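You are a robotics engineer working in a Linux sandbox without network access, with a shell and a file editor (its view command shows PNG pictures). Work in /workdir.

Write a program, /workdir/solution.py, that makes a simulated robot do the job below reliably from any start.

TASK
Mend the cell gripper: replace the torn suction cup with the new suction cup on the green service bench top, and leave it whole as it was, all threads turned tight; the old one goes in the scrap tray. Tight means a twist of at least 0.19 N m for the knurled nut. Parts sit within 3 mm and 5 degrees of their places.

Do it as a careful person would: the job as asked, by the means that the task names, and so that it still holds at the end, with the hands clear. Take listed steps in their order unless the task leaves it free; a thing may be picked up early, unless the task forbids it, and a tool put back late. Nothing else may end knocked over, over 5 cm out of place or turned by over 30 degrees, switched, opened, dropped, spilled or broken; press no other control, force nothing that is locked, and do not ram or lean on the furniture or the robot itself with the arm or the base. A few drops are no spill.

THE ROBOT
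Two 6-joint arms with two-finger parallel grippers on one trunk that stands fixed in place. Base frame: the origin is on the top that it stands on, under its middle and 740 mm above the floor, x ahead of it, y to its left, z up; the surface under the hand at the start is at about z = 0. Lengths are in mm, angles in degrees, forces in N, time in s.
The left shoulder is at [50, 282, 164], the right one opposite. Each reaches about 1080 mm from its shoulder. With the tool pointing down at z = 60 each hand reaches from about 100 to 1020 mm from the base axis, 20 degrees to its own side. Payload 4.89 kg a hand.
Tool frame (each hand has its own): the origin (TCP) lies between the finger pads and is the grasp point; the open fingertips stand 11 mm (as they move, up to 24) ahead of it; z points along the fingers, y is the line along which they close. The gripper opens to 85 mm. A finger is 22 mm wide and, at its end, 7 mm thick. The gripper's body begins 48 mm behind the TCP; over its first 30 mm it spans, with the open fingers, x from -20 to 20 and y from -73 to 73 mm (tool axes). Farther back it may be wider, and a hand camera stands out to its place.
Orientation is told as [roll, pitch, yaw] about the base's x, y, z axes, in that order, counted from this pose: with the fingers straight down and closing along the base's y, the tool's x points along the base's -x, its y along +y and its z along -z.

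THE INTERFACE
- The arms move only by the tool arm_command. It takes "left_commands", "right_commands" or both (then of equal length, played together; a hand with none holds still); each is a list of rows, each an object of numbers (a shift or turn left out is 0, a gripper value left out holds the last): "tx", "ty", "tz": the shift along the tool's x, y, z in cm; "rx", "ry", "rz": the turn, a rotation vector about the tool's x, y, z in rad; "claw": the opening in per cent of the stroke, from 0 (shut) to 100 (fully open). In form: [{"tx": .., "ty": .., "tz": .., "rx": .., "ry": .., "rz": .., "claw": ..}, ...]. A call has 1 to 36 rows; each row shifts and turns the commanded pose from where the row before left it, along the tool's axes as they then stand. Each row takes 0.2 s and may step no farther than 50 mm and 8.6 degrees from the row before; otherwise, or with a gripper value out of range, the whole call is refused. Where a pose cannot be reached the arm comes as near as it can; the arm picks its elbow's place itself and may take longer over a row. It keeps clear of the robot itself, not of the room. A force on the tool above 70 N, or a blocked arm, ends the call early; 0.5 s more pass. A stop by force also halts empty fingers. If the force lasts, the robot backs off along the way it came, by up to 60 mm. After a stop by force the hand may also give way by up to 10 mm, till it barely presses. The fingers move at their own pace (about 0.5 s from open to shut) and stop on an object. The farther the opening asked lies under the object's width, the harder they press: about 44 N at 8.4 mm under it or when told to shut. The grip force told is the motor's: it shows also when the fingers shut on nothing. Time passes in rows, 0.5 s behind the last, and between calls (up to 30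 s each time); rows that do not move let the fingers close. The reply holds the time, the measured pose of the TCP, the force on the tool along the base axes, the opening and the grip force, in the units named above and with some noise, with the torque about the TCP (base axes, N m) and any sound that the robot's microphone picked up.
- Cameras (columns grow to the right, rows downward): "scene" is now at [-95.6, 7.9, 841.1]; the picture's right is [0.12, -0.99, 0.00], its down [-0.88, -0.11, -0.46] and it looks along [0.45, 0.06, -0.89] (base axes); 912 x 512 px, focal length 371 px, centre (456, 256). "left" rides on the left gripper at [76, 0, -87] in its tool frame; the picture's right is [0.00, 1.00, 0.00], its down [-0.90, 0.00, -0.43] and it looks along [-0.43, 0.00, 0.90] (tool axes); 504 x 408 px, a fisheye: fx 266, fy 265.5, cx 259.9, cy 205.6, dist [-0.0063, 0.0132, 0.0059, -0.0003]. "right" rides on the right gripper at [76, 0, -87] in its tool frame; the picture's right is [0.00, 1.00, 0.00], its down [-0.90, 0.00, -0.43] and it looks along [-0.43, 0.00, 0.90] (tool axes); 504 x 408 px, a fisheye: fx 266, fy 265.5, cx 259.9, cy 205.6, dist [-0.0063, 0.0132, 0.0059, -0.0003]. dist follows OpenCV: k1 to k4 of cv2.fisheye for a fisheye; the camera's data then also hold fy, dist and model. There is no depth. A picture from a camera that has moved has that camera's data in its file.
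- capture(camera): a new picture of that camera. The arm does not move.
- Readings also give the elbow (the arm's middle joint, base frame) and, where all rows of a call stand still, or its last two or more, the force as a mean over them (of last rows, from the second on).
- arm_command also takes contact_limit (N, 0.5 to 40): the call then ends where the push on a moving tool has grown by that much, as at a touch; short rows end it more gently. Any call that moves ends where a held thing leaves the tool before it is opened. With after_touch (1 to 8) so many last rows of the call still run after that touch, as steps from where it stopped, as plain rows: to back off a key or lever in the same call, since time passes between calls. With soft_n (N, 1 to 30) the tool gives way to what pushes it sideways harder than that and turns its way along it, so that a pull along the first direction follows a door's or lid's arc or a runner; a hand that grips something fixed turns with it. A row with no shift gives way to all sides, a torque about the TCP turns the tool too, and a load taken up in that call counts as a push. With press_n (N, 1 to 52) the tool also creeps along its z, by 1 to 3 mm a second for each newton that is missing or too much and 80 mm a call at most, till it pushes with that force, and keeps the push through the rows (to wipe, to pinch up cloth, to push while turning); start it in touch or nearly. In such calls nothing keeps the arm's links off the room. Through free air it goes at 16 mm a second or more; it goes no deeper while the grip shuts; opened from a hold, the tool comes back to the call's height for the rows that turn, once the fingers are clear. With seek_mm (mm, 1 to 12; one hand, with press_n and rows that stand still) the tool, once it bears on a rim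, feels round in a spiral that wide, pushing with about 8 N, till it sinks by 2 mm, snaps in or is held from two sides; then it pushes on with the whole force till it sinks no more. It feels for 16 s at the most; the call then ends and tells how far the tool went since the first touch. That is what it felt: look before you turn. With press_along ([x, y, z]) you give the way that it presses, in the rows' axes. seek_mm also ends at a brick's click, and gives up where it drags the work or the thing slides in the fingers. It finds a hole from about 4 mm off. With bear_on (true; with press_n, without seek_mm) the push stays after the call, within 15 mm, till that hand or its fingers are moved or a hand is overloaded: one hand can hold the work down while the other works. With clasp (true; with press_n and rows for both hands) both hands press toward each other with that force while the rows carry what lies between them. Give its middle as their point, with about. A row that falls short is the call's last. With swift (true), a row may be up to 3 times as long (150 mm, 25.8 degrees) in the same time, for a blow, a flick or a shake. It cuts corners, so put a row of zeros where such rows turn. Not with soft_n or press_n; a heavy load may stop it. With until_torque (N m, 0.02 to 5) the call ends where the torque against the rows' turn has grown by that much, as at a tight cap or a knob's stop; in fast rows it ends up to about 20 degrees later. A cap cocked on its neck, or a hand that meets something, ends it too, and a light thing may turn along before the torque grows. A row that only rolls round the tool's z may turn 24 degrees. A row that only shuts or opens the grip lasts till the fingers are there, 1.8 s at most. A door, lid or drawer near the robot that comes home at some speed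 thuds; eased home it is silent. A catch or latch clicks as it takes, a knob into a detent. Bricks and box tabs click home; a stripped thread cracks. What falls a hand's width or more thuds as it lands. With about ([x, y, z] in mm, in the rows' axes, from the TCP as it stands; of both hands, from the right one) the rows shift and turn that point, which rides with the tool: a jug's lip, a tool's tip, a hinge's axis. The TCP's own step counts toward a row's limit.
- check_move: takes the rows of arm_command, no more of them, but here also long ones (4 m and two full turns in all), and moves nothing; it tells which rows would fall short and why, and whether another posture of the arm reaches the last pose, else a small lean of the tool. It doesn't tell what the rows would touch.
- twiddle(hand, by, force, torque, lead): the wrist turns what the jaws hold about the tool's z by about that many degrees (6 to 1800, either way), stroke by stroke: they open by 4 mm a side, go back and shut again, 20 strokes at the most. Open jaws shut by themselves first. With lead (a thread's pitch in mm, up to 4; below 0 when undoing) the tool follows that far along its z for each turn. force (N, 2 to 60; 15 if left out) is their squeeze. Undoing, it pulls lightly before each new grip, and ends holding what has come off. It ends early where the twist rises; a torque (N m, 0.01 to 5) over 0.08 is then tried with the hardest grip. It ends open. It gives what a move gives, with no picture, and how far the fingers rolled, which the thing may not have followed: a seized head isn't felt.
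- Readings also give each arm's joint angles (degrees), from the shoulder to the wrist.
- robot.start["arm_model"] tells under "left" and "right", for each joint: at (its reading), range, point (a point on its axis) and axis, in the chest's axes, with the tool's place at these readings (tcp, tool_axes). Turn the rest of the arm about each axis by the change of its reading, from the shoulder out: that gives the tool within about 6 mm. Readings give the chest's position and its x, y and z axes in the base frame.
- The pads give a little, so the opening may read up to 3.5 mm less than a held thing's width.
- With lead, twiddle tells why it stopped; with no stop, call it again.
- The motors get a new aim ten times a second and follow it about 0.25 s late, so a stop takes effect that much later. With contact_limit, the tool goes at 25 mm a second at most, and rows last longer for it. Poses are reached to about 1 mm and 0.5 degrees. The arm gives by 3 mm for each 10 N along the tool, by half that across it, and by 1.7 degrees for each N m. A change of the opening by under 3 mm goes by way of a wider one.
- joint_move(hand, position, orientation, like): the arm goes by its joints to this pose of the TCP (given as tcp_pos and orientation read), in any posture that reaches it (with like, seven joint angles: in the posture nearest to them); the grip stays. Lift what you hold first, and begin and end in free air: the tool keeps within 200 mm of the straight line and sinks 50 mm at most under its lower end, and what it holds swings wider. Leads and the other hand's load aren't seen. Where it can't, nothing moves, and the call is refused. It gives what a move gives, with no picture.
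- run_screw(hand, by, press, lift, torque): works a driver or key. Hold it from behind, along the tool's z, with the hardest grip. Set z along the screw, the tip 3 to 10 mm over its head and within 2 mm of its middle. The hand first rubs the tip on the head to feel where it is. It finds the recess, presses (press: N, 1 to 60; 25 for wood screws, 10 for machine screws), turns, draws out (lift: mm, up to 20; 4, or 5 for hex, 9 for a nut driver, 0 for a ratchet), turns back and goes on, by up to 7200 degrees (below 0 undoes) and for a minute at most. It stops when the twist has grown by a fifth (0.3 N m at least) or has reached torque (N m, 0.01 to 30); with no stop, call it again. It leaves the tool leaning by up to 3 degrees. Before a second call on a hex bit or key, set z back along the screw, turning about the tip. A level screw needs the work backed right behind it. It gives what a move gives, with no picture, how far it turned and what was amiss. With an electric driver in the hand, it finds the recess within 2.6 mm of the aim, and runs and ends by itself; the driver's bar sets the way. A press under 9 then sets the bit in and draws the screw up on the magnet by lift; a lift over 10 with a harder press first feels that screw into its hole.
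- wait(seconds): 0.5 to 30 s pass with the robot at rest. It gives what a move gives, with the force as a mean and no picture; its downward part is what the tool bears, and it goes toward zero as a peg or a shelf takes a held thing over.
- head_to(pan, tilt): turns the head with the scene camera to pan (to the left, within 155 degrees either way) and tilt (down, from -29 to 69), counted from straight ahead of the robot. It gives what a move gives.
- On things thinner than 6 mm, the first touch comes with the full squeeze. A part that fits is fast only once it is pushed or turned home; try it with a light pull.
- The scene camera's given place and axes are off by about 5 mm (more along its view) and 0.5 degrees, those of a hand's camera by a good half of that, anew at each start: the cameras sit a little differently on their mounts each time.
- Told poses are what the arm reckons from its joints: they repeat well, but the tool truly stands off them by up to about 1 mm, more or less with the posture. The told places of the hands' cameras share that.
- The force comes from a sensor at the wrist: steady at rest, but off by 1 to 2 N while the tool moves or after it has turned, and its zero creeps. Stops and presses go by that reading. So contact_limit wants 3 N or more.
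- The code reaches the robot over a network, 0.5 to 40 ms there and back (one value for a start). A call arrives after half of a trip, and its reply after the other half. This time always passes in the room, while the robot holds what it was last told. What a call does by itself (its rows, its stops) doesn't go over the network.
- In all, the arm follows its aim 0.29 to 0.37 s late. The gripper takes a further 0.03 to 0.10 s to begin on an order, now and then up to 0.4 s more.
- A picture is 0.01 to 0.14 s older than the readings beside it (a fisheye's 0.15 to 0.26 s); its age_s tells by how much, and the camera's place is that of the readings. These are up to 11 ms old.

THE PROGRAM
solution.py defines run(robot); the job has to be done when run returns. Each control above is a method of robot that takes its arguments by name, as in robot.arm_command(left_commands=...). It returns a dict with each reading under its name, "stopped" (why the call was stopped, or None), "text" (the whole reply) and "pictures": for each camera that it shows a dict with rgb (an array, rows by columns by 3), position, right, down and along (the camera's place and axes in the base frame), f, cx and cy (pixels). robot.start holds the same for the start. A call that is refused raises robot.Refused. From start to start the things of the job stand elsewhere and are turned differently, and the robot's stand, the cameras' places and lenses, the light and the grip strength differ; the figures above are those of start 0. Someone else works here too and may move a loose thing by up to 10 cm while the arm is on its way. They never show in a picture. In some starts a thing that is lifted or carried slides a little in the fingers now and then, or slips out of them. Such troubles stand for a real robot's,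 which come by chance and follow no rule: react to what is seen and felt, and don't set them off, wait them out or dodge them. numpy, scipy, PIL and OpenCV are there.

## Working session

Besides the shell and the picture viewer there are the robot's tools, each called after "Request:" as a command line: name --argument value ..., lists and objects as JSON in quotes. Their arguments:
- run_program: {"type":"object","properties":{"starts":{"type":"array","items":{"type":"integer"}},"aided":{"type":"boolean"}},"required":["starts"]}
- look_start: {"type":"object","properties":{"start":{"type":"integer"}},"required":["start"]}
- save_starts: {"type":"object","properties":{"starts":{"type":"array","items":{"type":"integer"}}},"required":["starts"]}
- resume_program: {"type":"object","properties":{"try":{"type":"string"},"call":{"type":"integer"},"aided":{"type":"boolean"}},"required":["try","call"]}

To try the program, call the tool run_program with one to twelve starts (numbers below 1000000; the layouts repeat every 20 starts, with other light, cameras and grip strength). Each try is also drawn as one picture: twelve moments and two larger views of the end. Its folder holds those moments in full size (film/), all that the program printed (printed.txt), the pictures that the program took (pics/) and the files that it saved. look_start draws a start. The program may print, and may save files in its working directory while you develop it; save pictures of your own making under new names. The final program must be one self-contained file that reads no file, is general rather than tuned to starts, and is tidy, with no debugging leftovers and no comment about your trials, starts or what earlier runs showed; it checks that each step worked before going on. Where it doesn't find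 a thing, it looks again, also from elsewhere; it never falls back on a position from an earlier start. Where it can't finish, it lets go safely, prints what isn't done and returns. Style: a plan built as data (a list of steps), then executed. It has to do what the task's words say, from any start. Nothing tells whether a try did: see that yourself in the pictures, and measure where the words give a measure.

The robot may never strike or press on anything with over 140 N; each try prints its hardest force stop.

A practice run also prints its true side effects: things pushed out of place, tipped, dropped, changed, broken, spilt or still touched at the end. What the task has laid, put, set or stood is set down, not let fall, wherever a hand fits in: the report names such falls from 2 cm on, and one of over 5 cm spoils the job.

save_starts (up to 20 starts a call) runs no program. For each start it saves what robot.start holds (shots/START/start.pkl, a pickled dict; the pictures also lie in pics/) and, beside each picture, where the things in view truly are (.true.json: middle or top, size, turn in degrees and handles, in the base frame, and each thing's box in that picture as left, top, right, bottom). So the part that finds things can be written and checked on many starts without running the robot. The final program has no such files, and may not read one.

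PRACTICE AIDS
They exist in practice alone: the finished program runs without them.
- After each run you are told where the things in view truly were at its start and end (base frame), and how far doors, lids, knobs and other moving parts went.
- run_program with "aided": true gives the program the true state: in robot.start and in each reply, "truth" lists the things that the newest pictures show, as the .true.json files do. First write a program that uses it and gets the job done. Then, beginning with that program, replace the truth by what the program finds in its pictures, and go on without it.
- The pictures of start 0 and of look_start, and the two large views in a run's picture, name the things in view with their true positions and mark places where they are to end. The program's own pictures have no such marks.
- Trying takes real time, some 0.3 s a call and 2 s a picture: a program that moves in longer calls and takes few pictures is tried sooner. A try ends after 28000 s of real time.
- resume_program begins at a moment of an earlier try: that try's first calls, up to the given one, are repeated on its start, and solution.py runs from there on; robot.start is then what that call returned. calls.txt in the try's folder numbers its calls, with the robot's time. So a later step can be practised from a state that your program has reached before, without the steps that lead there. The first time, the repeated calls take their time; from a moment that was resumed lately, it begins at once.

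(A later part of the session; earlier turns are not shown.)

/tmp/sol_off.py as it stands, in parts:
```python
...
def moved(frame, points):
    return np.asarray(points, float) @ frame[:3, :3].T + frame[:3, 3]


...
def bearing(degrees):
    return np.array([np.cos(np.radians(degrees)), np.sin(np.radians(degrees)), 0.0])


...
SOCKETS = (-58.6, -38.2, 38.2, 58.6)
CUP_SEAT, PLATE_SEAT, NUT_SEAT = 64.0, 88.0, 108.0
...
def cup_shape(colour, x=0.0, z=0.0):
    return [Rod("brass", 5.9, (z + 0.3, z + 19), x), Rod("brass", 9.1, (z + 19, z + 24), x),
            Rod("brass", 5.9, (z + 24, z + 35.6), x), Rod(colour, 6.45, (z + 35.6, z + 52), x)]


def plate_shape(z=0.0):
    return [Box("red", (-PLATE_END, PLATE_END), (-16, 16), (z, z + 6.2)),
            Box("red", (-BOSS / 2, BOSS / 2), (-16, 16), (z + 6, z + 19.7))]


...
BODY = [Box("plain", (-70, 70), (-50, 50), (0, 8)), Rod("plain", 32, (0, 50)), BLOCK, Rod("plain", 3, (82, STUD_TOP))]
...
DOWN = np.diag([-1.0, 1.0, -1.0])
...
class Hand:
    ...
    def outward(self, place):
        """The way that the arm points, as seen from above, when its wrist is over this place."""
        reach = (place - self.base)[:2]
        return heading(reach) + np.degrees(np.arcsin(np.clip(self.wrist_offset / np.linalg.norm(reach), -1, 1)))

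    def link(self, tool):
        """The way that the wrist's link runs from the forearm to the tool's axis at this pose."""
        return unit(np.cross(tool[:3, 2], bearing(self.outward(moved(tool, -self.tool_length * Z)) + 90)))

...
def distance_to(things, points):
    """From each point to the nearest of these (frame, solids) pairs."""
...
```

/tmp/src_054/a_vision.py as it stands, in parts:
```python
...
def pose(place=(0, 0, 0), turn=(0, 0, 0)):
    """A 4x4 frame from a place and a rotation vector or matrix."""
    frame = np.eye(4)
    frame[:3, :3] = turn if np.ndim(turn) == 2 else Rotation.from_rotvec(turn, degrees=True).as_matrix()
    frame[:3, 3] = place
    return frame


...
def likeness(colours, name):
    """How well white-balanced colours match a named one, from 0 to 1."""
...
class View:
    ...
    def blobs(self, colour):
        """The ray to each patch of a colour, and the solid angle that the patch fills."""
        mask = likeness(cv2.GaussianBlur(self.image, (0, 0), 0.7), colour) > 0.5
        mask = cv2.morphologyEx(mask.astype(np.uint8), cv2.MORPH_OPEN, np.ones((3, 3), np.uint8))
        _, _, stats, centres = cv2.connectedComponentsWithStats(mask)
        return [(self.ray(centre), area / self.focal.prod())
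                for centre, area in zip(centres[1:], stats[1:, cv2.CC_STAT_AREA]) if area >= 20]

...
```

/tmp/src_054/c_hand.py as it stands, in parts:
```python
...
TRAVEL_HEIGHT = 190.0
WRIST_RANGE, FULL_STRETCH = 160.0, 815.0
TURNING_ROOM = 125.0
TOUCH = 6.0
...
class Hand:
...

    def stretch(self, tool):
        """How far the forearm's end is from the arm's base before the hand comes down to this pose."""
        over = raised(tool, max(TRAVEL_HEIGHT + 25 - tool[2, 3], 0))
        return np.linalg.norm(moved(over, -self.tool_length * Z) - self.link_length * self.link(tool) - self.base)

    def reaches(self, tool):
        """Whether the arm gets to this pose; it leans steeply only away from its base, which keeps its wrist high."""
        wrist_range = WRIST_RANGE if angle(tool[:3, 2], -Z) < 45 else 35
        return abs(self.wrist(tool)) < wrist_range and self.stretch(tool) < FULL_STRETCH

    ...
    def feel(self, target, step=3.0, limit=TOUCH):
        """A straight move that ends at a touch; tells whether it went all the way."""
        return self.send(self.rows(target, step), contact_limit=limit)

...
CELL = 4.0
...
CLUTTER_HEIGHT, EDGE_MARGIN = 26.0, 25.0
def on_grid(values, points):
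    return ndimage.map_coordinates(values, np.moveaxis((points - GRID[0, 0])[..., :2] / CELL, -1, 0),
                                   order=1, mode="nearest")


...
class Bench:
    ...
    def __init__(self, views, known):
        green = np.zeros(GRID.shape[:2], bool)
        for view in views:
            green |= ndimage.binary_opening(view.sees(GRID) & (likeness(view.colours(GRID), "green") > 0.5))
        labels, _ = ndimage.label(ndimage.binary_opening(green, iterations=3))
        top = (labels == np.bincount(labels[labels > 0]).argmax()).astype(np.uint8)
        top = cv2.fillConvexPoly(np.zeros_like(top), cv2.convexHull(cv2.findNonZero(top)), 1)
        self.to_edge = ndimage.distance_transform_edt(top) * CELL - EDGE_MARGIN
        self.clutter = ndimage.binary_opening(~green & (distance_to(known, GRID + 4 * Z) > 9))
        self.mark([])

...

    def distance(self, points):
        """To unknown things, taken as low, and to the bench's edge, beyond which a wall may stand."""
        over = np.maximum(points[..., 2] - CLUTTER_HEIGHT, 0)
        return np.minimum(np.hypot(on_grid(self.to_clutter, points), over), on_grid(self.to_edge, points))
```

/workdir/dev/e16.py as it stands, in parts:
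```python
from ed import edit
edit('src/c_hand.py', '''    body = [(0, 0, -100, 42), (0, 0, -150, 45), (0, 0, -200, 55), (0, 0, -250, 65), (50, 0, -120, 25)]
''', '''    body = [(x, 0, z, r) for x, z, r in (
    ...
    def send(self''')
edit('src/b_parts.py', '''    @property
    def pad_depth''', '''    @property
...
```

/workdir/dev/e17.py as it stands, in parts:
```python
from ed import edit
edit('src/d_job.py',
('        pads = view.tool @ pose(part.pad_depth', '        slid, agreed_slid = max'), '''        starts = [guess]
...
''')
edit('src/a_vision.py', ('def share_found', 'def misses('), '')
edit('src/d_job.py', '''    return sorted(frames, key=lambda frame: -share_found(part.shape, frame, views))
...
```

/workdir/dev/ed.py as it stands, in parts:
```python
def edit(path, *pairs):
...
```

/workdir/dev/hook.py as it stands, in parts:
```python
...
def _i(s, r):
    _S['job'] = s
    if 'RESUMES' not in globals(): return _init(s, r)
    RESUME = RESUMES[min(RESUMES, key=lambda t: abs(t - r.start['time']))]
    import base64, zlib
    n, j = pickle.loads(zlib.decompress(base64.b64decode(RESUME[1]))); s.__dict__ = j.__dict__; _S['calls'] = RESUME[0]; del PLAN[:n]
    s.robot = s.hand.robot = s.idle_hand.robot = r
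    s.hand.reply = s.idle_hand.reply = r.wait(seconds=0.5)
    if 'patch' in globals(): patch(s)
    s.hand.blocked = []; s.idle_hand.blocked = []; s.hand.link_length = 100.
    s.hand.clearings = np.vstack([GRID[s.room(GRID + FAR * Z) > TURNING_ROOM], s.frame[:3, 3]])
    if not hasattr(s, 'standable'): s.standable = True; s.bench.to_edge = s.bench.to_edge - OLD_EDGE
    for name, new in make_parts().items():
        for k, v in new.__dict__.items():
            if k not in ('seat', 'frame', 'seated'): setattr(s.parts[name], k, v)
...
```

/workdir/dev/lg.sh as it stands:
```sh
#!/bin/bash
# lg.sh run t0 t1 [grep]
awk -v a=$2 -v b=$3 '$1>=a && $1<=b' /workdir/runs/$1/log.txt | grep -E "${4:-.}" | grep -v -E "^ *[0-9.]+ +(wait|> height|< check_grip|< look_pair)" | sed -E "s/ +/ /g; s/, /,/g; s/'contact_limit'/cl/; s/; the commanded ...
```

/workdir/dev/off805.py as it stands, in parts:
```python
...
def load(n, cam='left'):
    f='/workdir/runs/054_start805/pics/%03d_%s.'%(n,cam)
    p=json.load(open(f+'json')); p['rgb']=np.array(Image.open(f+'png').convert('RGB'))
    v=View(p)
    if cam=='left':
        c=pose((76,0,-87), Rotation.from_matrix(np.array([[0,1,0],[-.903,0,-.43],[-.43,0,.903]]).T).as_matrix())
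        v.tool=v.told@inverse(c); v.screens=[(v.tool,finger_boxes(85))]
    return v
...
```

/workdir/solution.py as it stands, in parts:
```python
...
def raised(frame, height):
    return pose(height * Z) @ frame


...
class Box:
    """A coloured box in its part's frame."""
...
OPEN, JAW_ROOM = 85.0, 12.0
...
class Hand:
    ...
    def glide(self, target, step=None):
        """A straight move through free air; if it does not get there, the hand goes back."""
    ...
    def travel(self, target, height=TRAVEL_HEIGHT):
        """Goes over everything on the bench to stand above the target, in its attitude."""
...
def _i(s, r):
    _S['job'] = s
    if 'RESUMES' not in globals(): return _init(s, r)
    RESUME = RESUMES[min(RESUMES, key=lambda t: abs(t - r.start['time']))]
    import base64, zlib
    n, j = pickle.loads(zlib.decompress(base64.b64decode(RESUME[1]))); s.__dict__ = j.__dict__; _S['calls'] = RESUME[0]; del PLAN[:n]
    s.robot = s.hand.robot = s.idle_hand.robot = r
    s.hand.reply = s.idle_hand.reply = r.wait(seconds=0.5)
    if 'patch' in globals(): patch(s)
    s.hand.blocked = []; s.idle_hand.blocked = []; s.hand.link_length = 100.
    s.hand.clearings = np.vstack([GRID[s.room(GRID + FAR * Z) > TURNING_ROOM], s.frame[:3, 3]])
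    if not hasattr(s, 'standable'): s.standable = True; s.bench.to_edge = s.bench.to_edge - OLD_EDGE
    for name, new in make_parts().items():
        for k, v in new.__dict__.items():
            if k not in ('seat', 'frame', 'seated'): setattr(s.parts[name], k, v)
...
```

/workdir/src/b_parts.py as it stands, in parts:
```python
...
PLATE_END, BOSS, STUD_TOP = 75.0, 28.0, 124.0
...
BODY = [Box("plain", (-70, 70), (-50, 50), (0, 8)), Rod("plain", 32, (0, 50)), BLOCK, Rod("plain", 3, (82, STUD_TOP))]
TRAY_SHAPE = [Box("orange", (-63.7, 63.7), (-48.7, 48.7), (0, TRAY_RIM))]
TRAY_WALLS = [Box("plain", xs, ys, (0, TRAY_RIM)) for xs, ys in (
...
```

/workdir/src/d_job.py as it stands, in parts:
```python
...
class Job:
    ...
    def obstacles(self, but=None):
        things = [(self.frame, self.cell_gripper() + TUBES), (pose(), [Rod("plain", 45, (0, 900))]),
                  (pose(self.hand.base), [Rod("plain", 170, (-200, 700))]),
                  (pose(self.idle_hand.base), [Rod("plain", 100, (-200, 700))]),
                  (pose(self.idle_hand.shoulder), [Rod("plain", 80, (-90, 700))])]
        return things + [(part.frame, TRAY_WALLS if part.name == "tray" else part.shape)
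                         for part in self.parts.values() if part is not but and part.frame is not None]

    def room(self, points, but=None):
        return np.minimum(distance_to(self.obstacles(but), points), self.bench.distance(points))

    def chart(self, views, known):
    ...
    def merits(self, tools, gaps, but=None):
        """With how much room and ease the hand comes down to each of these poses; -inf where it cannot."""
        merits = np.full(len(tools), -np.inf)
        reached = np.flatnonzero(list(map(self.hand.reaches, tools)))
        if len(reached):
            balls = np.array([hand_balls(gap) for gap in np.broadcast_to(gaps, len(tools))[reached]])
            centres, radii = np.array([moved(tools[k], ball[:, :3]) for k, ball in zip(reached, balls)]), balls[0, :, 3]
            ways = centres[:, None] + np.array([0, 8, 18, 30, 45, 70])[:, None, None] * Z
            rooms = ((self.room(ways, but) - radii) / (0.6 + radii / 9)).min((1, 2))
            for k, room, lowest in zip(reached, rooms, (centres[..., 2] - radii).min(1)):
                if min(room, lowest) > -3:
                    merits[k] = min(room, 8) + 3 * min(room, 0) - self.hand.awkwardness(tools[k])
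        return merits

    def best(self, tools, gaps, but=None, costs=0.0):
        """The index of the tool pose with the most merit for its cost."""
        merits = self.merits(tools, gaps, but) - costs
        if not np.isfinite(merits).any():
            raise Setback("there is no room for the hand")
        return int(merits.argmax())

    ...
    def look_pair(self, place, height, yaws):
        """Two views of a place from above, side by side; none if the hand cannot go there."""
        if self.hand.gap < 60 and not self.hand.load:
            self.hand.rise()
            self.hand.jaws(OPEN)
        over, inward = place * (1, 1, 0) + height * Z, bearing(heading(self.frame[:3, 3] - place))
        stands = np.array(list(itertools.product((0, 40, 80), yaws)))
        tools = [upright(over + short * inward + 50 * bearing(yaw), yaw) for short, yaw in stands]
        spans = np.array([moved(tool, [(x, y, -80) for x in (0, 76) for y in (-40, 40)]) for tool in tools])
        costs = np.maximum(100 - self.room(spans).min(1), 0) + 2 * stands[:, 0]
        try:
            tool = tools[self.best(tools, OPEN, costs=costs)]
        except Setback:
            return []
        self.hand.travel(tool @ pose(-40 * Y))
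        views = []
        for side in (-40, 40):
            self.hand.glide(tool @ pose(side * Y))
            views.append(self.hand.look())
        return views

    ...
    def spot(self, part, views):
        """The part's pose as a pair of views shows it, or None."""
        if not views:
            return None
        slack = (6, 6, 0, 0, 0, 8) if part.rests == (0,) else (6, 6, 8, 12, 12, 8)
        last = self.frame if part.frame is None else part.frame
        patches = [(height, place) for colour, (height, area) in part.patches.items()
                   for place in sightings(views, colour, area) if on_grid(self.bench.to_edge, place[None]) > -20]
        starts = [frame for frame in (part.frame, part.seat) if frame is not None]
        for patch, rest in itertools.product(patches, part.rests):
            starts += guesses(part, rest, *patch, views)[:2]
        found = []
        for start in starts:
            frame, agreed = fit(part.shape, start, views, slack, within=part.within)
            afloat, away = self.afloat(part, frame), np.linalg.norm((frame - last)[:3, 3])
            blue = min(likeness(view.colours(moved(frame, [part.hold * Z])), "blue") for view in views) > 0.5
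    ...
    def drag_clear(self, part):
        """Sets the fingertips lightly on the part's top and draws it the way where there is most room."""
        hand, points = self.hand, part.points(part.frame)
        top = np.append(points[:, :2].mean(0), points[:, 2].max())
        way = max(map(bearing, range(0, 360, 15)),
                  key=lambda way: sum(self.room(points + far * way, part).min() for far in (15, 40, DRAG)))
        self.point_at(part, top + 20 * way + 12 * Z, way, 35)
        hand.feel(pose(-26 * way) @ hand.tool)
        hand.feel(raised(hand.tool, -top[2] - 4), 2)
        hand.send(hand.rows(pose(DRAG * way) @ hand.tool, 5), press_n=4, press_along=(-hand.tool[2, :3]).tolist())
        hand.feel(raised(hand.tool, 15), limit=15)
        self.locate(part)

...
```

View /workdir/pics/m907.png

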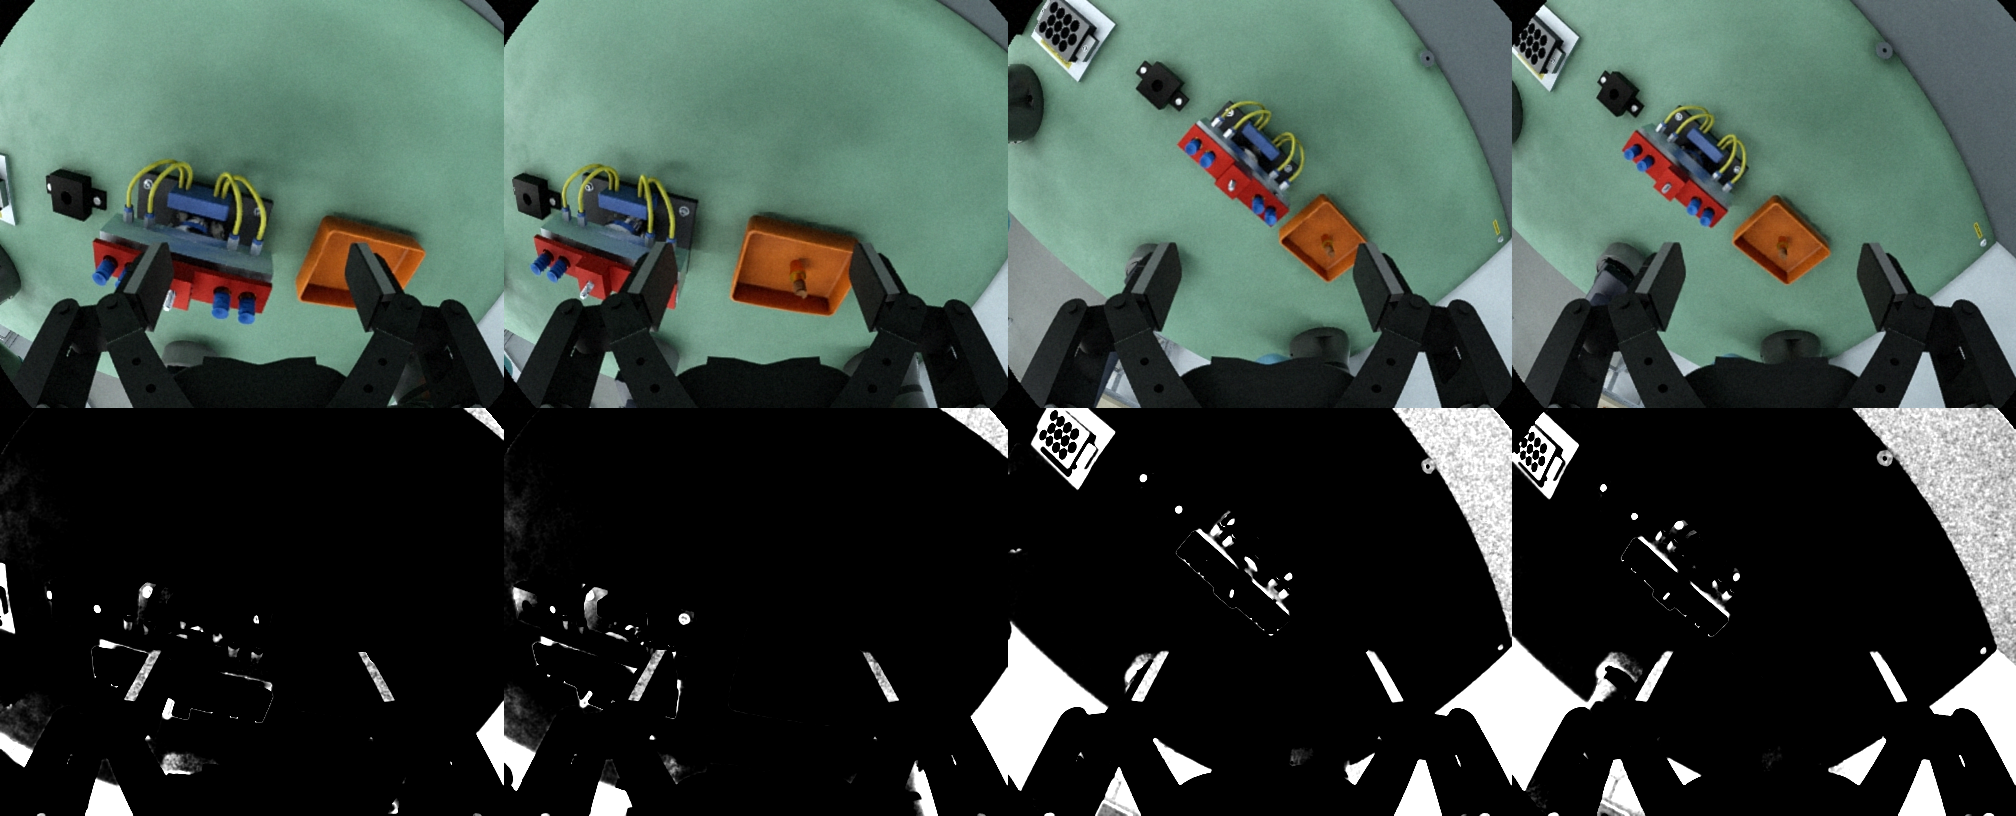

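```bash
cd /workdir && python3 - <<'E'
import sys; sys.path.insert(0,'dev')
from ed import edit
edit('src/d_job.py',
'''        costs = np.maximum(100 - self.room(spans).min(1), 0) + 2 * stands[:, 0]
        try:
            tool = tools[self.best(tools, OPEN, costs=costs)]
        except Setback:
            return []
        self.hand.travel(tool @ pose(-40 * Y))
        views = []
        for side in (-40, 40):
            self.hand.glide(tool @ pose(side * Y))
''',
'''        costs = np.maximum(100 - self.room(spans).min(1), 0) + 1.5 * stands[:, 0]
        firsts, seconds = (tools @ pose(side * Y) for side in (-40, 40))
        try:
            choice = self.best(firsts, OPEN, costs=costs - self.merits(seconds, OPEN))
        except Setback:
            return []
        self.hand.travel(firsts[choice])
        views = []
        for tool in (firsts[choice], seconds[choice]):
            self.hand.glide(tool)
''')
edit('src/a_vision.py',
'''        mask = likeness(cv2.GaussianBlur(self.image, (0, 0), 0.7), colour) > 0.5
        mask = cv2.morphologyEx(mask.astype(np.uint8), cv2.MORPH_OPEN, np.ones((3, 3), np.uint8))
''',
'''        mask = np.uint8(likeness(cv2.GaussianBlur(self.image, (0, 0), 0.7), colour) > 0.5)
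        if colour == "steel":  # the walls are grey too
            disc = cv2.getStructuringElement(cv2.MORPH_ELLIPSE, (65, 65))
            mask[cv2.morphologyEx(cv2.medianBlur(mask, 5), cv2.MORPH_OPEN, disc) > 0] = 0
        mask = cv2.morphologyEx(mask, cv2.MORPH_OPEN, np.ones((3, 3), np.uint8))
''')
E
dev/rs.sh 058_start907:303 058_start909:233; sed -i 's/; del PLAN\[:n\]/; del PLAN[:n - 1]/' solution.py; grep -c 'n - 1\]' solution.py
```

```text
1581 solution.py
1
```

Request:
resume_program --try "058_start907" --call 303 --aided true

```text
start 907: the program ran to its end; ended at 774 s after 237 calls; force stops 0; side effects: none; picture: runs/059_start907/film.png
truly, at the start (base frame, mm): suction cup middle [268.0, 59.0, 90.0], turned -90.0 degrees; suction cup middle [268.0, 80.0, 90.0], turned -90.0 degrees; suction cup middle [184.0, 142.0, 26.0], turned -42.0 degrees; suction cup middle [268.0, -37.0, 90.0], turned -90.0 degrees; retaining plate middle [268.0, 21.0, 98.0], turned -90.0 degrees; knurled nut middle [268.0, 21.0, 115.0], turned -90.0 degrees; torn suction cup middle [268.0, -17.0, 90.0], turned -90.0 degrees; grip scrap top [268.0, -169.0, 4.0], turned -90.0 degrees
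truly, at the end (base frame, mm): suction cup middle [268.0, 59.0, 90.0], turned -90.0 degrees; suction cup middle [268.0, 79.0, 90.0], turned -90.0 degrees; suction cup middle [268.0, -18.0, 90.0], turned -53.0 degrees; suction cup middle [268.0, -38.0, 90.0], turned -90.0 degrees; retaining plate middle [268.0, 21.0, 98.0], turned -91.0 degrees; knurled nut middle [581.0, -53.0, 8.0], turned -47.0 degrees; torn suction cup middle [267.0, -171.0, 30.0], turned -101.0 degrees; grip scrap top [268.0, -169.0, 4.0], turned -90.0 degrees; scrap tray middle [268.0, -169.0, 18.0], turned -90.0 degrees
set the nut on its stud: there is no room for the hand
set the nut on its stud: there is no room for the hand
set the nut on its stud: there is no room for the hand
set the nut on its stud: there is no room for the hand
set the nut on its stud: there is no room for the hand
set the nut on its stud: there is no room for the hand
set the nut on its stud: there is no room for the hand
set the nut on its stud: there is no room for the hand
set the nut on its stud: there is no room for the hand
set the nut on its stud: there is no room for the hand
Not done: set the nut on its stud; turn the nut tight; check the finished work
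```

Request:
resume_program --try "058_start909" --call 233 --aided true

```text
start 909: the program ran to its end; ended at 743 s after 288 calls; force stops 0; side effects: none; picture: runs/060_start909/film.png
truly, at the start (base frame, mm): suction cup middle [418.0, 59.0, 90.0], turned -90.0 degrees; suction cup middle [418.0, 80.0, 90.0], turned -90.0 degrees; suction cup middle [510.0, 65.0, 26.0], turned 90.0 degrees; suction cup middle [418.0, -37.0, 90.0], turned -90.0 degrees; retaining plate middle [418.0, 21.0, 98.0], turned -90.0 degrees; knurled nut middle [418.0, 21.0, 115.0], turned -90.0 degrees; torn suction cup middle [418.0, -17.0, 90.0], turned -90.0 degrees; grip scrap top [459.0, -123.0, 4.0], turned 96.0 degrees; scrap tray middle [459.0, -123.0, 18.0], turned 96.0 degrees
truly, at the end (base frame, mm): suction cup middle [418.0, 59.0, 90.0], turned -90.0 degrees; suction cup middle [418.0, 80.0, 90.0], turned -90.0 degrees; suction cup middle [418.0, -17.0, 90.0], turned 150.0 degrees; suction cup middle [418.0, -38.0, 90.0], turned -90.0 degrees; retaining plate middle [419.0, 21.0, 98.0], turned -90.0 degrees; knurled nut middle [418.0, 21.0, 115.0], turned -118.0 degrees; torn suction cup middle [460.0, -125.0, 30.0], turned -115.0 degrees; grip scrap top [459.0, -123.0, 4.0], turned 96.0 degrees; scrap tray middle [459.0, -123.0, 18.0], turned 96.0 degrees
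The nut is tight at 0.31 N m.
The cell gripper is mended.
```

```bash
cd /workdir && W=200 dev/lg.sh 059_start907 460 680 'drag|point_at|!! pick|PIC|< spot|stopped|heard|contact_limit|press_n' | sed -E 's/suct [^;]*; //; s/reta [^;]*; //; s/; torn.*//' | uniq -f3 | head -60; for r in 058_start901 058_start902 058_start903 058_start909; do echo $r; grep -c drag_clear runs/$r/log.txt; grep -m1 -A400 'SAVED.*scrap' runs/$r/log.txt | grep -m1 PIC | cut -c1-200; done
```

```text
 476.5 a 1 {cl: 10} [267.1,21.5,153.8] [-0.3,-0.2,-90.6] [0.2,0.4,0.2] [-0.07,0.02,0.0] 44.1 0.0 
 478.6 a 7 {cl: 6.0} [267.9,20.5,122.2] [-0.1,0.4,-90.6] [0.2,-0.6,-0.2] [0.1,0.03,-0.01] 44.1 0.1 
 479.9 a 3 {cl: 6.0} [268.1,20.5,117.9] [0.1,-0.4,-90.6] [0.0,0.1,-0.1] [-0.03,0.01,-0.01] 44.1 0.1 
 484.2 a 12 {cl: 15} [267.8,20.7,161.8] [0.1,-0.4,-90.6] [0.0,-0.2,-1.5] [0.06,0.01,0.0] 31.9 38.0 
 489.4 a 3 {cl: 10} [267.8,20.5,176.9] [0.1,-0.4,-90.6] [-0.1,0.4,-0.3] [-0.04,-0.04,0.05] 31.9 38.0 
 490.4 PIC v001 knur [578,-53,8] t0 y-45.0
 491.8 a 3 {cl: 6.0} [267.8,20.4,164.0] [0.1,-0.4,-90.6] [0.3,0.1,-0.9] [0.0,0.05,-0.01] 31.9 37.6 
 493.1 a 3 {cl: 6.0} [268.5,20.1,158.1] [0.1,-0.4,-90.1] [-0.6,-0.2,-1.1] [0.03,-0.08,-0.02] 31.9 37.8 
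 499.6 a 31 {cl: 6.0} [268.7,19.9,117.7] [0.1,-0.4,-90.7] [0.2,0.7,1.3] [-0.04,0.04,0.01] 31.9 38.1 ["stopped in row 30 : touch
 502.6 a 4 {cl: 15} [268.3,20.1,147.7] [0.1,-0.4,-90.7] [-0.2,0.4,-0.5] [-0.05,-0.04,-0.02] 43.7 0.0 
 509.4 PIC v002 knur [578,-53,8] t0 y-45.0
 524.6 < spot <[577.5 -54.9 23.5] tilt 174.2 yaw 0.8>
 534.0 PIC v008 knur [578,-53,8] t0 y-45.0
 536.1 < spot <[231. 44.7 95.9] tilt 50.6 yaw -3.1>
 540.8 PIC v010 knur [578,-53,8] t0 y-45.0
 566.3 < spot <[579.1 -55.2 0. ] tilt 0.0 yaw -69.3>
 572.3 PIC v018 knur [578,-53,8] t0 y-45.0
 574.4 < spot <[578.4 -54. 0. ] tilt 0.0 yaw -69.2>
 574.4 !! pick Setback('there is no room for the hand')
 581.5 PIC v020 knur [578,-53,8] t0 y-45.0
 583.6 < spot <[578.5 -54.3 0. ] tilt 0.0 yaw -69.3>
 583.6 !! pick Setback('there is no room for the hand')
 590.1 PIC v022 knur [578,-53,8] t0 y-45.0
 592.2 < spot <[578.4 -54.1 0.1] tilt 0.0 yaw -0.0>
 592.2 > drag_clear . nut
 592.2 > point_at . nut [558.4 -54.1 27.2] [-1. 0. 0.] 35
 606.6 a 6 {cl: 10} [544.3,-53.8,46.5] [-0.2,-34.8,0.2] [0.1,0.2,0.4] [-0.01,0.05,-0.01] 0.0 29.3 
 609.1 a 9 {cl: 6.0} [570.1,-53.5,47.1] [-0.1,-34.9,0.1] [-0.1,0.3,-0.7] [-0.06,-0.07,-0.05] 0.0 29.6 
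 610.9 a 10 {cl: 6.0} [570.1,-53.6,42.2] [-0.1,-35.0,0.2] [0.5,-0.6,1.1] [0.07,0.03,0.06] 0.0 28.0 ["stopped in row 6 : touch
 614.8 a 16 {'press_n': 4,'press_along': [0.5735764363510462,0.0014296892988811655,0.819150796649398]} [490.5,-53.5,27.1] [-0.2,-35.3,0.2] [2.9,-0.7,3.9] [0.06,-0.03,0.07] 0.0 29.7 
 616.5 a 5 {cl: 15} [490.2,-53.5,39.8] [0.0,-34.9,0.1] [-0.1,-0.5,-0.2] [0.04,-0.02,0.02] 0.0 28.8 
 627.9 PIC v024 knur [579,-53,8] t0 y-46.0
 630.0 < spot <[579.4 -54.3 -0. ] tilt 0.0 yaw -0.1>
 630.0 !! pick Setback('there is no room for the hand')
 636.5 PIC v026 knur [579,-53,8] t0 y-46.0
 638.6 < spot <[579.4 -54.3 0. ] tilt 0.0 yaw -0.0>
 638.6 !! pick Setback('there is no room for the hand')
 645.7 PIC v028 knur [579,-53,8] t0 y-46.0
 647.8 < spot <[579.3 -54.2 -0. ] tilt 0.0 yaw -0.1>
 647.8 !! pick Setback('there is no room for the hand')
 654.3 PIC v030 knur [579,-53,8] t0 y-46.0
 656.5 < spot <[579.4 -54.3 -0. ] tilt 0.0 yaw 10.3>
 656.5 > drag_clear . nut
 656.5 > point_at . nut [559.4 -54.3 27.1] [-1. 0. 0.] 35
 670.9 a 6 {cl: 10} [546.0,-54.4,47.1] [-0.1,-35.3,0.2] [0.1,-0.3,0.2] [0.02,0.07,0.04] 0.0 29.6 
 673.4 a 9 {cl: 6.0} [572.2,-54.8,47.1] [-0.1,-35.3,0.2] [0.0,0.7,-0.3] [-0.08,-0.07,-0.08] 0.0 28.9 
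 675.2 a 10 {cl: 6.0} [572.1,-54.8,42.2] [-0.1,-35.3,0.2] [0.4,-0.7,1.3] [0.08,-0.01,0.07] 0.0 27.6 ["stopped in row 6 : touch
 679.1 a 16 {'press_n': 4,'press_along': [0.5778576243835052,0.0014244280864427897,0.8161363470318412]} [493.2,-54.3,27.0] [-0.2,-35.6,0.3] [2.8,-0.9,3.6] [0.07,-0.01,0.02] 0.0 29.4 ['the left forearm
058_start901
0
 263.0     PIC v014 suct [452, 73, 9] t96 y82.0; reta [633, -29, 10] t0 y-90.0; knur [193, -28, 8] t0 y-65.0; torn [318, -67, 90] t0 y-90.0; scra [358, -178, 18] t0 y106.0
058_start902
0
 269.4     PIC v014 suct [306, 134, 26] t0 y30.0; reta [575, 43, 10] t0 y-90.0; knur [379, -5, 8] t0 y-26.0; torn [268, -67, 90] t0 y-90.0; scra [267, -185, 18] t0 y17.0
058_start903
0
 266.7     PIC v014 suct [481, 42, 9] t96 y93.0; reta [634, -100, 10] t0 y-90.0; knur [192, 20, 8] t0 y-72.0; torn [318, -17, 90] t0 y-90.0; scra [318, -169, 18] t0 y-90.0
058_start909
0
 268.1     PIC v014 suct [510, 65, 26] t0 y90.0; reta [734, -3, 10] t0 y-90.0; knur [288, 20, 8] t0 y-47.0; torn [418, -17, 90] t0 y-90.0; scra [459, -123, 18] t0 y96.0
```

```bash
cd /workdir && grep -h -o "\['the left [^]]*\]" runs/059_start907/log.txt | sort | uniq -c; grep -h -o -E "'the (left|right) [a-z ]+" runs/0[45]*/log.txt | sort | uniq -c; grep -E "'the left" runs/0[45]*/log.txt | sed -E 's/ +/ /g; s/\{[^}]*\}//' | cut -c1-260 | head -20
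```

```text
      1 ['the left forearm leant on something, up to 34 N']
      1 'the left forearm leant on something
     14 'the left tool went since the first touch
runs/043_start413/log.txt: 339.0 arm_ l 3  [366.5, -65.8, 117.9] [0.9, 0.2, -89.2] [1.1, 0.1, 0.1] [-0.05, -0.06, 0.01] 12.7 45.9 ['the left tool went since the first touch: [-1.6, 0.9, 0.1]', 'stopped in row 3 (left hand): it sank and bears again, or is held 
runs/045_start602/log.txt: 619.0 arm_ l 3  [268.7, -28.8, 141.1] [0.4, -0.7, 179.1] [2.3, 0.9, 2.2] [-0.07, 0.03, -0.04] 25.3 47.5 ['the left tool went since the first touch: [0.0, 0.1, -0.9]']
runs/045_start610/log.txt: 576.3 arm_ l 3  [417.9, 21.1, 140.3] [0.0, 0.7, -59.8] [-0.1, -0.1, 0.7] [-0.07, -0.15, 0.02] 25.2 42.3 ['the left tool went since the first touch: [0.6, -1.3, -10.3]', 'stopped in row 3 (left hand): it sank and bears again, or is he
runs/045_start619/log.txt: 635.5 arm_ l 3  [318.7, -17.5, 117.8] [-0.5, 0.3, -90.6] [-0.1, 0.1, 1.1] [-0.03, -0.07, 0.02] 12.9 39.8 ['the left tool went since the first touch: [0.2, 0.1, -16.2]', 'stopped in row 3 (left hand): it sank and bears again, or is he
runs/046_start619/log.txt: 494.9 arm_ l 3  [317.3, 20.7, 117.9] [-0.2, 0.2, 89.8] [-0.4, 0.4, 1.3] [-0.03, -0.01, 0.0] 31.9 39.1 ['the left tool went since the first touch: [0.0, 0.0, -18.0]', 'stopped in row 3 (left hand): it sank and bears again, or is held 
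runs/048_start619/log.txt: 356.2 arm_ l 3  [317.2, -16.5, 120.4] [0.2, -0.1, -90.4] [-0.3, 0.2, 0.9] [-0.02, -0.01, 0.0] 12.3 39.6 ['the left tool went since the first touch: [-0.8, 1.7, -17.9]', 'stopped in row 3 (left hand): it sank and bears again, or is he
runs/049_start703/log.txt: 317.6 arm_ l 3  [317.7, 20.9, 117.8] [0.0, -0.3, -90.2] [0.5, -0.9, 0.2] [0.1, 0.07, 0.0] 31.9 44.9 ['the left tool went since the first touch: [-0.8, 0.1, -18.0]', 'stopped in row 3 (left hand): it sank and bears again, or is held f
runs/049_start704/log.txt: 335.9 arm_ l 3  [368.7, -18.2, 117.9] [0.5, -0.1, 90.4] [0.6, 1.6, 1.4] [-0.11, 0.08, 0.01] 12.8 42.0 ['the left tool went since the first touch: [1.5, -0.7, 0.1]', 'stopped in row 3 (left hand): it sank and bears again, or is held f
runs/049_start704/log.txt: 847.3 arm_ l 3  [367.0, 23.8, 143.4] [0.0, -0.5, 109.4] [0.3, -0.5, 0.4] [0.06, 0.05, -0.02] 25.2 42.0 ['the left tool went since the first touch: [-0.3, 1.9, -9.9]', 'stopped in row 3 (left hand): it sank and bears again, or is held
runs/057_start805/log.txt: 673.5 arm_ l 3  [367.5, 20.3, 118.3] [-0.3, -0.1, -89.8] [0.2, 0.0, 0.9] [-0.02, 0.0, 0.0] 32.0 41.9 ['the left tool went since the first touch: [0.5, 0.4, -18.0]', 'stopped in row 3 (left hand): it sank and bears again, or is held f
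runs/057_start805/log.txt: 727.6 arm_ l 3  [368.3, 21.7, 139.9] [0.6, -0.5, -139.5] [-0.1, 0.5, 0.8] [-0.06, -0.05, -0.03] 25.3 42.5 ['the left tool went since the first touch: [-1.7, -1.2, -10.4]', 'stopped in row 3 (left hand): it sank and bears again, or is
runs/058_start903/log.txt: 481.6 arm_ l 3  [318.2, -18.1, 117.5] [-0.2, -0.4, -90.2] [-0.1, 0.1, 1.0] [-0.01, -0.02, 0.01] 12.4 44.4 ['the left tool went since the first touch: [0.2, 0.1, -16.0]', 'stopped in row 3 (left hand): it sank and bears again, or is h
runs/058_start903/log.txt: 620.1 arm_ l 3  [318.5, 20.8, 117.9] [0.1, 0.1, -90.1] [0.3, -0.5, 0.4] [-0.03, 0.01, -0.01] 31.9 44.8 ['the left tool went since the first touch: [0.5, 0.5, -18.0]', 'stopped in row 3 (left hand): it sank and bears again, or is held
runs/058_start909/log.txt: 502.4 arm_ l 3  [417.9, 20.9, 117.8] [0.2, -0.2, -90.2] [0.5, -0.2, 0.2] [-0.06, 0.06, 0.01] 31.9 42.1 ['the left tool went since the first touch: [-1.3, 1.2, 0.0]', 'stopped in row 3 (left hand): it sank and bears again, or is held 
runs/059_start907/log.txt: 679.1 arm_ l 16  [493.2, -54.3, 27.0] [-0.2, -35.6, 0.3] [2.8, -0.9, 3.6] [0.07, -0.01, 0.02] 0.0 29.4 ['the left forearm leant on something, up to 34 N']
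```

```bash
cd /workdir && cat src/[a-e]_*.py > /tmp/sol_off.py && python3 - <<'E'
import sys,pickle,glob; sys.path.insert(0,'/tmp')
from sol_off import *
np.set_printoptions(suppress=True, precision=1)
class R: start=pickle.load(open(sorted(glob.glob('shots/*/start.pkl'))[0],'rb'))
h=Hand(R,'left'); print(h.base,h.wrist_offset,h.link_length,h.tool_length)
fr=pose((268,21,0),90*Z)
solids=BODY+plate_shape(PLATE_SEAT)+[s for x in SOCKETS for s in cup_shape('blue',x,CUP_SEAT)]
for p,o in (([493.2,-54.3,27.0],[-0.2,-35.6,0.3]),([490.5,-53.5,27.1],[-0.2,-35.3,0.2]),([493,-54,27],[0,-25,0])):
  for dx in (0,30,60):
    t=pose(np.add(p,dx*X),Rotation.from_euler('xyz',o,degrees=True).as_matrix()@DOWN)
    w=moved(t,-h.tool_length*Z); e=w-h.link_length*h.link(t)
    pts=np.array([e+s*h.wrist_offset*bearing(h.outward(w)+90) for s in (0,.25,.5,.75,1)])
    print(o[1],dx,pts[0],pts[-1],distance_to([(fr,solids)],pts))
E
```

```text
[ 60.3 420.1 163.8] 134.11361 100.01437000000003 242.07368
-35.6 0 [288.7   8.2 178.3] [382.6 103.9 178.3] [ 58.3  69.   87.4 105.1 127. ]
-35.6 30 [316.9   5.3 177. ] [407.2 104.5 177. ] [ 71.8  87.  106.2 125.9 148.1]
-35.6 60 [345.3   2.6 175.9] [432.1 104.9 175.9] [ 91.8 107.4 126.3 148.5 169.3]
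-35.3 0 [287.    9.4 179.5] [381.  105.1 179.5] [ 58.7  69.1  87.  104.5 126.4]
-35.3 30 [315.1   6.5 178.2] [405.5 105.6 178.2] [ 71.3  86.6 106.  125.  147.2]
-35.3 60 [343.5   3.8 177.1] [430.3 106.  177.1] [ 91.5 106.8 125.7 147.4 168.5]
-25 0 [320.2   8.8 213.5] [409.4 109.  213.5] [102.8 115.2 132.9 149.1 169. ]
-25 30 [348.3   6.2 212.6] [434.1 109.3 212.6] [118.5 133.1 151.5 168.7 188.8]
-25 60 [376.6   3.7 211.9] [459.1 109.5 211.9] [138.5 153.9 171.  190.  210.1]
```

```bash
cd /workdir && python3 - <<'E'
import sys; sys.path.insert(0,'dev')
from ed import edit
edit('src/c_hand.py',
('    def stretch(self, tool):', '    def reaches(self'),
'''    def forearm_end(self, tool):
        """Points on the axis of the joint at the forearm's end, from the wrist's link across to the forearm."""
        wrist = moved(tool, -self.tool_length * Z)
        across = np.outer((0, 0.33, 0.67, 1), self.wrist_offset * bearing(self.outward(wrist) + 90))
        return wrist - self.link_length * self.link(tool) + across

    def stretch(self, tool):
        """How far the forearm's end is from the arm's base before the hand comes down to this pose."""
        over = raised(tool, max(TRAVEL_HEIGHT + 25 - tool[2, 3], 0))
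        return np.linalg.norm(self.forearm_end(over)[0] - self.base)

''',
'ndimage.distance_transform_edt(top) * CELL - EDGE_MARGIN', 'ndimage.distance_transform_edt(top) * CELL',
'''    def distance(self, points):
        """To unknown things, taken as low, and to the bench's edge, beyond which a wall may stand."""''',
'''    def distance(self, points, margin):
        """To unknown things, taken as low, and to this margin along the bench's edge, where a wall may stand."""''',
'on_grid(self.to_edge, points))', 'on_grid(self.to_edge, points) - margin)',
'TURNING_ROOM = 125.0', 'TURNING_ROOM, FOREARM_ROOM = 125.0, 68.0')
edit('src/b_parts.py',
'TRAY_SHAPE = [', 'ENVELOPE = Box("plain", (-75, 75), (-20, 20), (0, STUD_TOP))\nTRAY_SHAPE = [')
edit('src/d_job.py',
'''    def room(self, points, but=None):
        return np.minimum(distance_to(self.obstacles(but), points), self.bench.distance(points))
''',
'''    def room(self, points, but=None, margin=EDGE_MARGIN):
        return np.minimum(distance_to(self.obstacles(but), points), self.bench.distance(points, margin))

    def clears_forearm(self, tool):
        return distance_to([(self.frame, [ENVELOPE])], self.hand.forearm_end(tool)).min() > FOREARM_ROOM
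''',
'np.flatnonzero(list(map(self.hand.reaches, tools)))', 'np.flatnonzero([self.hand.reaches(tool) and self.clears_forearm(tool) for tool in tools])',
'((self.room(ways, but) - radii)', '((self.room(ways, but, 10 + radii / 3.5) - radii)',
'place[None]) > -20]', 'place[None]) > 5]',
'''12 * Z, way, 35)
        hand.feel(pose(-26 * way) @ hand.tool)''', '''12 * Z, way, 25)
        hand.feel(pose(-30 * way) @ hand.tool)''')
E
sed -i "s/    if not hasattr(s, 'standable'): s.standable = True; s.bench.to_edge = s.bench.to_edge - OLD_EDGE/    s.bench.to_edge = s.bench.to_edge - s.bench.to_edge.min(); s.hand.clearings = np.vstack([GRID[s.room(GRID + FAR * Z) > TURNING_ROOM], s.frame[:3, 3]])/" dev/hook.py
dev/rs.sh 058_start907:303 049_start716:535; sed -i 's/; del PLAN\[:n\]/; del PLAN[:n]/' solution.py; grep -n "SAVED" runs/059_start907/log.txt | head -3
```

```text
1591 solution.py
2: 469.9  SAVED 304 seat plate
51: 511.6  SAVED 333 start_nut nut
208: 574.4  SAVED 399 start_nut nut
```

Request:
resume_program --try "058_start907" --call 303 --aided true

```text
start 907: the program ran to its end; ended at 917 s after 372 calls; force stops 0; side effects: none; picture: runs/061_start907/film.png
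truly, at the start (base frame, mm): suction cup middle [268.0, 59.0, 90.0], turned -90.0 degrees; suction cup middle [268.0, 80.0, 90.0], turned -90.0 degrees; suction cup middle [184.0, 142.0, 26.0], turned -42.0 degrees; suction cup middle [268.0, -37.0, 90.0], turned -90.0 degrees; retaining plate middle [268.0, 21.0, 98.0], turned -90.0 degrees; knurled nut middle [268.0, 21.0, 115.0], turned -90.0 degrees; torn suction cup middle [268.0, -17.0, 90.0], turned -90.0 degrees; grip scrap top [268.0, -169.0, 4.0], turned -90.0 degrees
truly, at the end (base frame, mm): suction cup middle [268.0, 59.0, 90.0], turned -90.0 degrees; suction cup middle [268.0, 79.0, 90.0], turned -90.0 degrees; suction cup middle [268.0, -18.0, 90.0], turned -53.0 degrees; suction cup middle [268.0, -38.0, 90.0], turned -90.0 degrees; retaining plate middle [269.0, 21.0, 98.0], turned -90.0 degrees; knurled nut middle [268.0, 21.0, 115.0], turned -143.0 degrees; torn suction cup middle [267.0, -171.0, 30.0], turned -101.0 degrees; grip scrap top [268.0, -169.0, 4.0], turned -90.0 degrees; scrap tray middle [268.0, -169.0, 18.0], turned -90.0 degrees
set the nut on its stud: the nut is nowhere to be seen
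set the nut on its stud: the nut is no longer where it was seen
The nut is tight at 0.30 N m.
The cell gripper is mended.
```

Request:
resume_program --try "049_start716" --call 535 --aided true

```text
start 716: the program ran to its end; ended at 1169 s after 358 calls; force stops 0; side effects: none; picture: runs/062_start716/film.png
truly, at the start (base frame, mm): suction cup middle [418.0, -41.0, 90.0], turned -90.0 degrees; suction cup middle [418.0, -20.0, 90.0], turned -90.0 degrees; suction cup middle [479.0, -10.0, 26.0], turned 81.0 degrees; suction cup middle [418.0, -137.0, 90.0], turned -90.0 degrees; retaining plate middle [418.0, -79.0, 98.0], turned -90.0 degrees; knurled nut middle [418.0, -79.0, 115.0], turned -90.0 degrees; torn suction cup middle [418.0, -117.0, 90.0], turned -90.0 degrees; grip scrap top [418.0, -269.0, 4.0], turned -90.0 degrees; scrap tray middle [418.0, -269.0, 18.0], turned -90.0 degrees
truly, at the end (base frame, mm): suction cup middle [418.0, -41.0, 90.0], turned -90.0 degrees; suction cup middle [418.0, -21.0, 90.0], turned -90.0 degrees; suction cup middle [418.0, -117.0, 90.0], turned 110.0 degrees; suction cup middle [418.0, -138.0, 90.0], turned -90.0 degrees; retaining plate middle [419.0, -79.0, 98.0], turned -90.0 degrees; knurled nut middle [418.0, -79.0, 115.0], turned -125.0 degrees; torn suction cup middle [418.0, -270.0, 30.0], turned -100.0 degrees; grip scrap top [419.0, -269.0, 4.0], turned -90.0 degrees; scrap tray middle [419.0, -269.0, 18.0], turned -90.0 degrees
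put the retaining plate back: the arm did not get to its aim
put the retaining plate back: the arm did not get to its aim
put the retaining plate back: the plate slipped out of the fingers
The nut is tight at 0.36 N m.
The cell gripper is mended.
```

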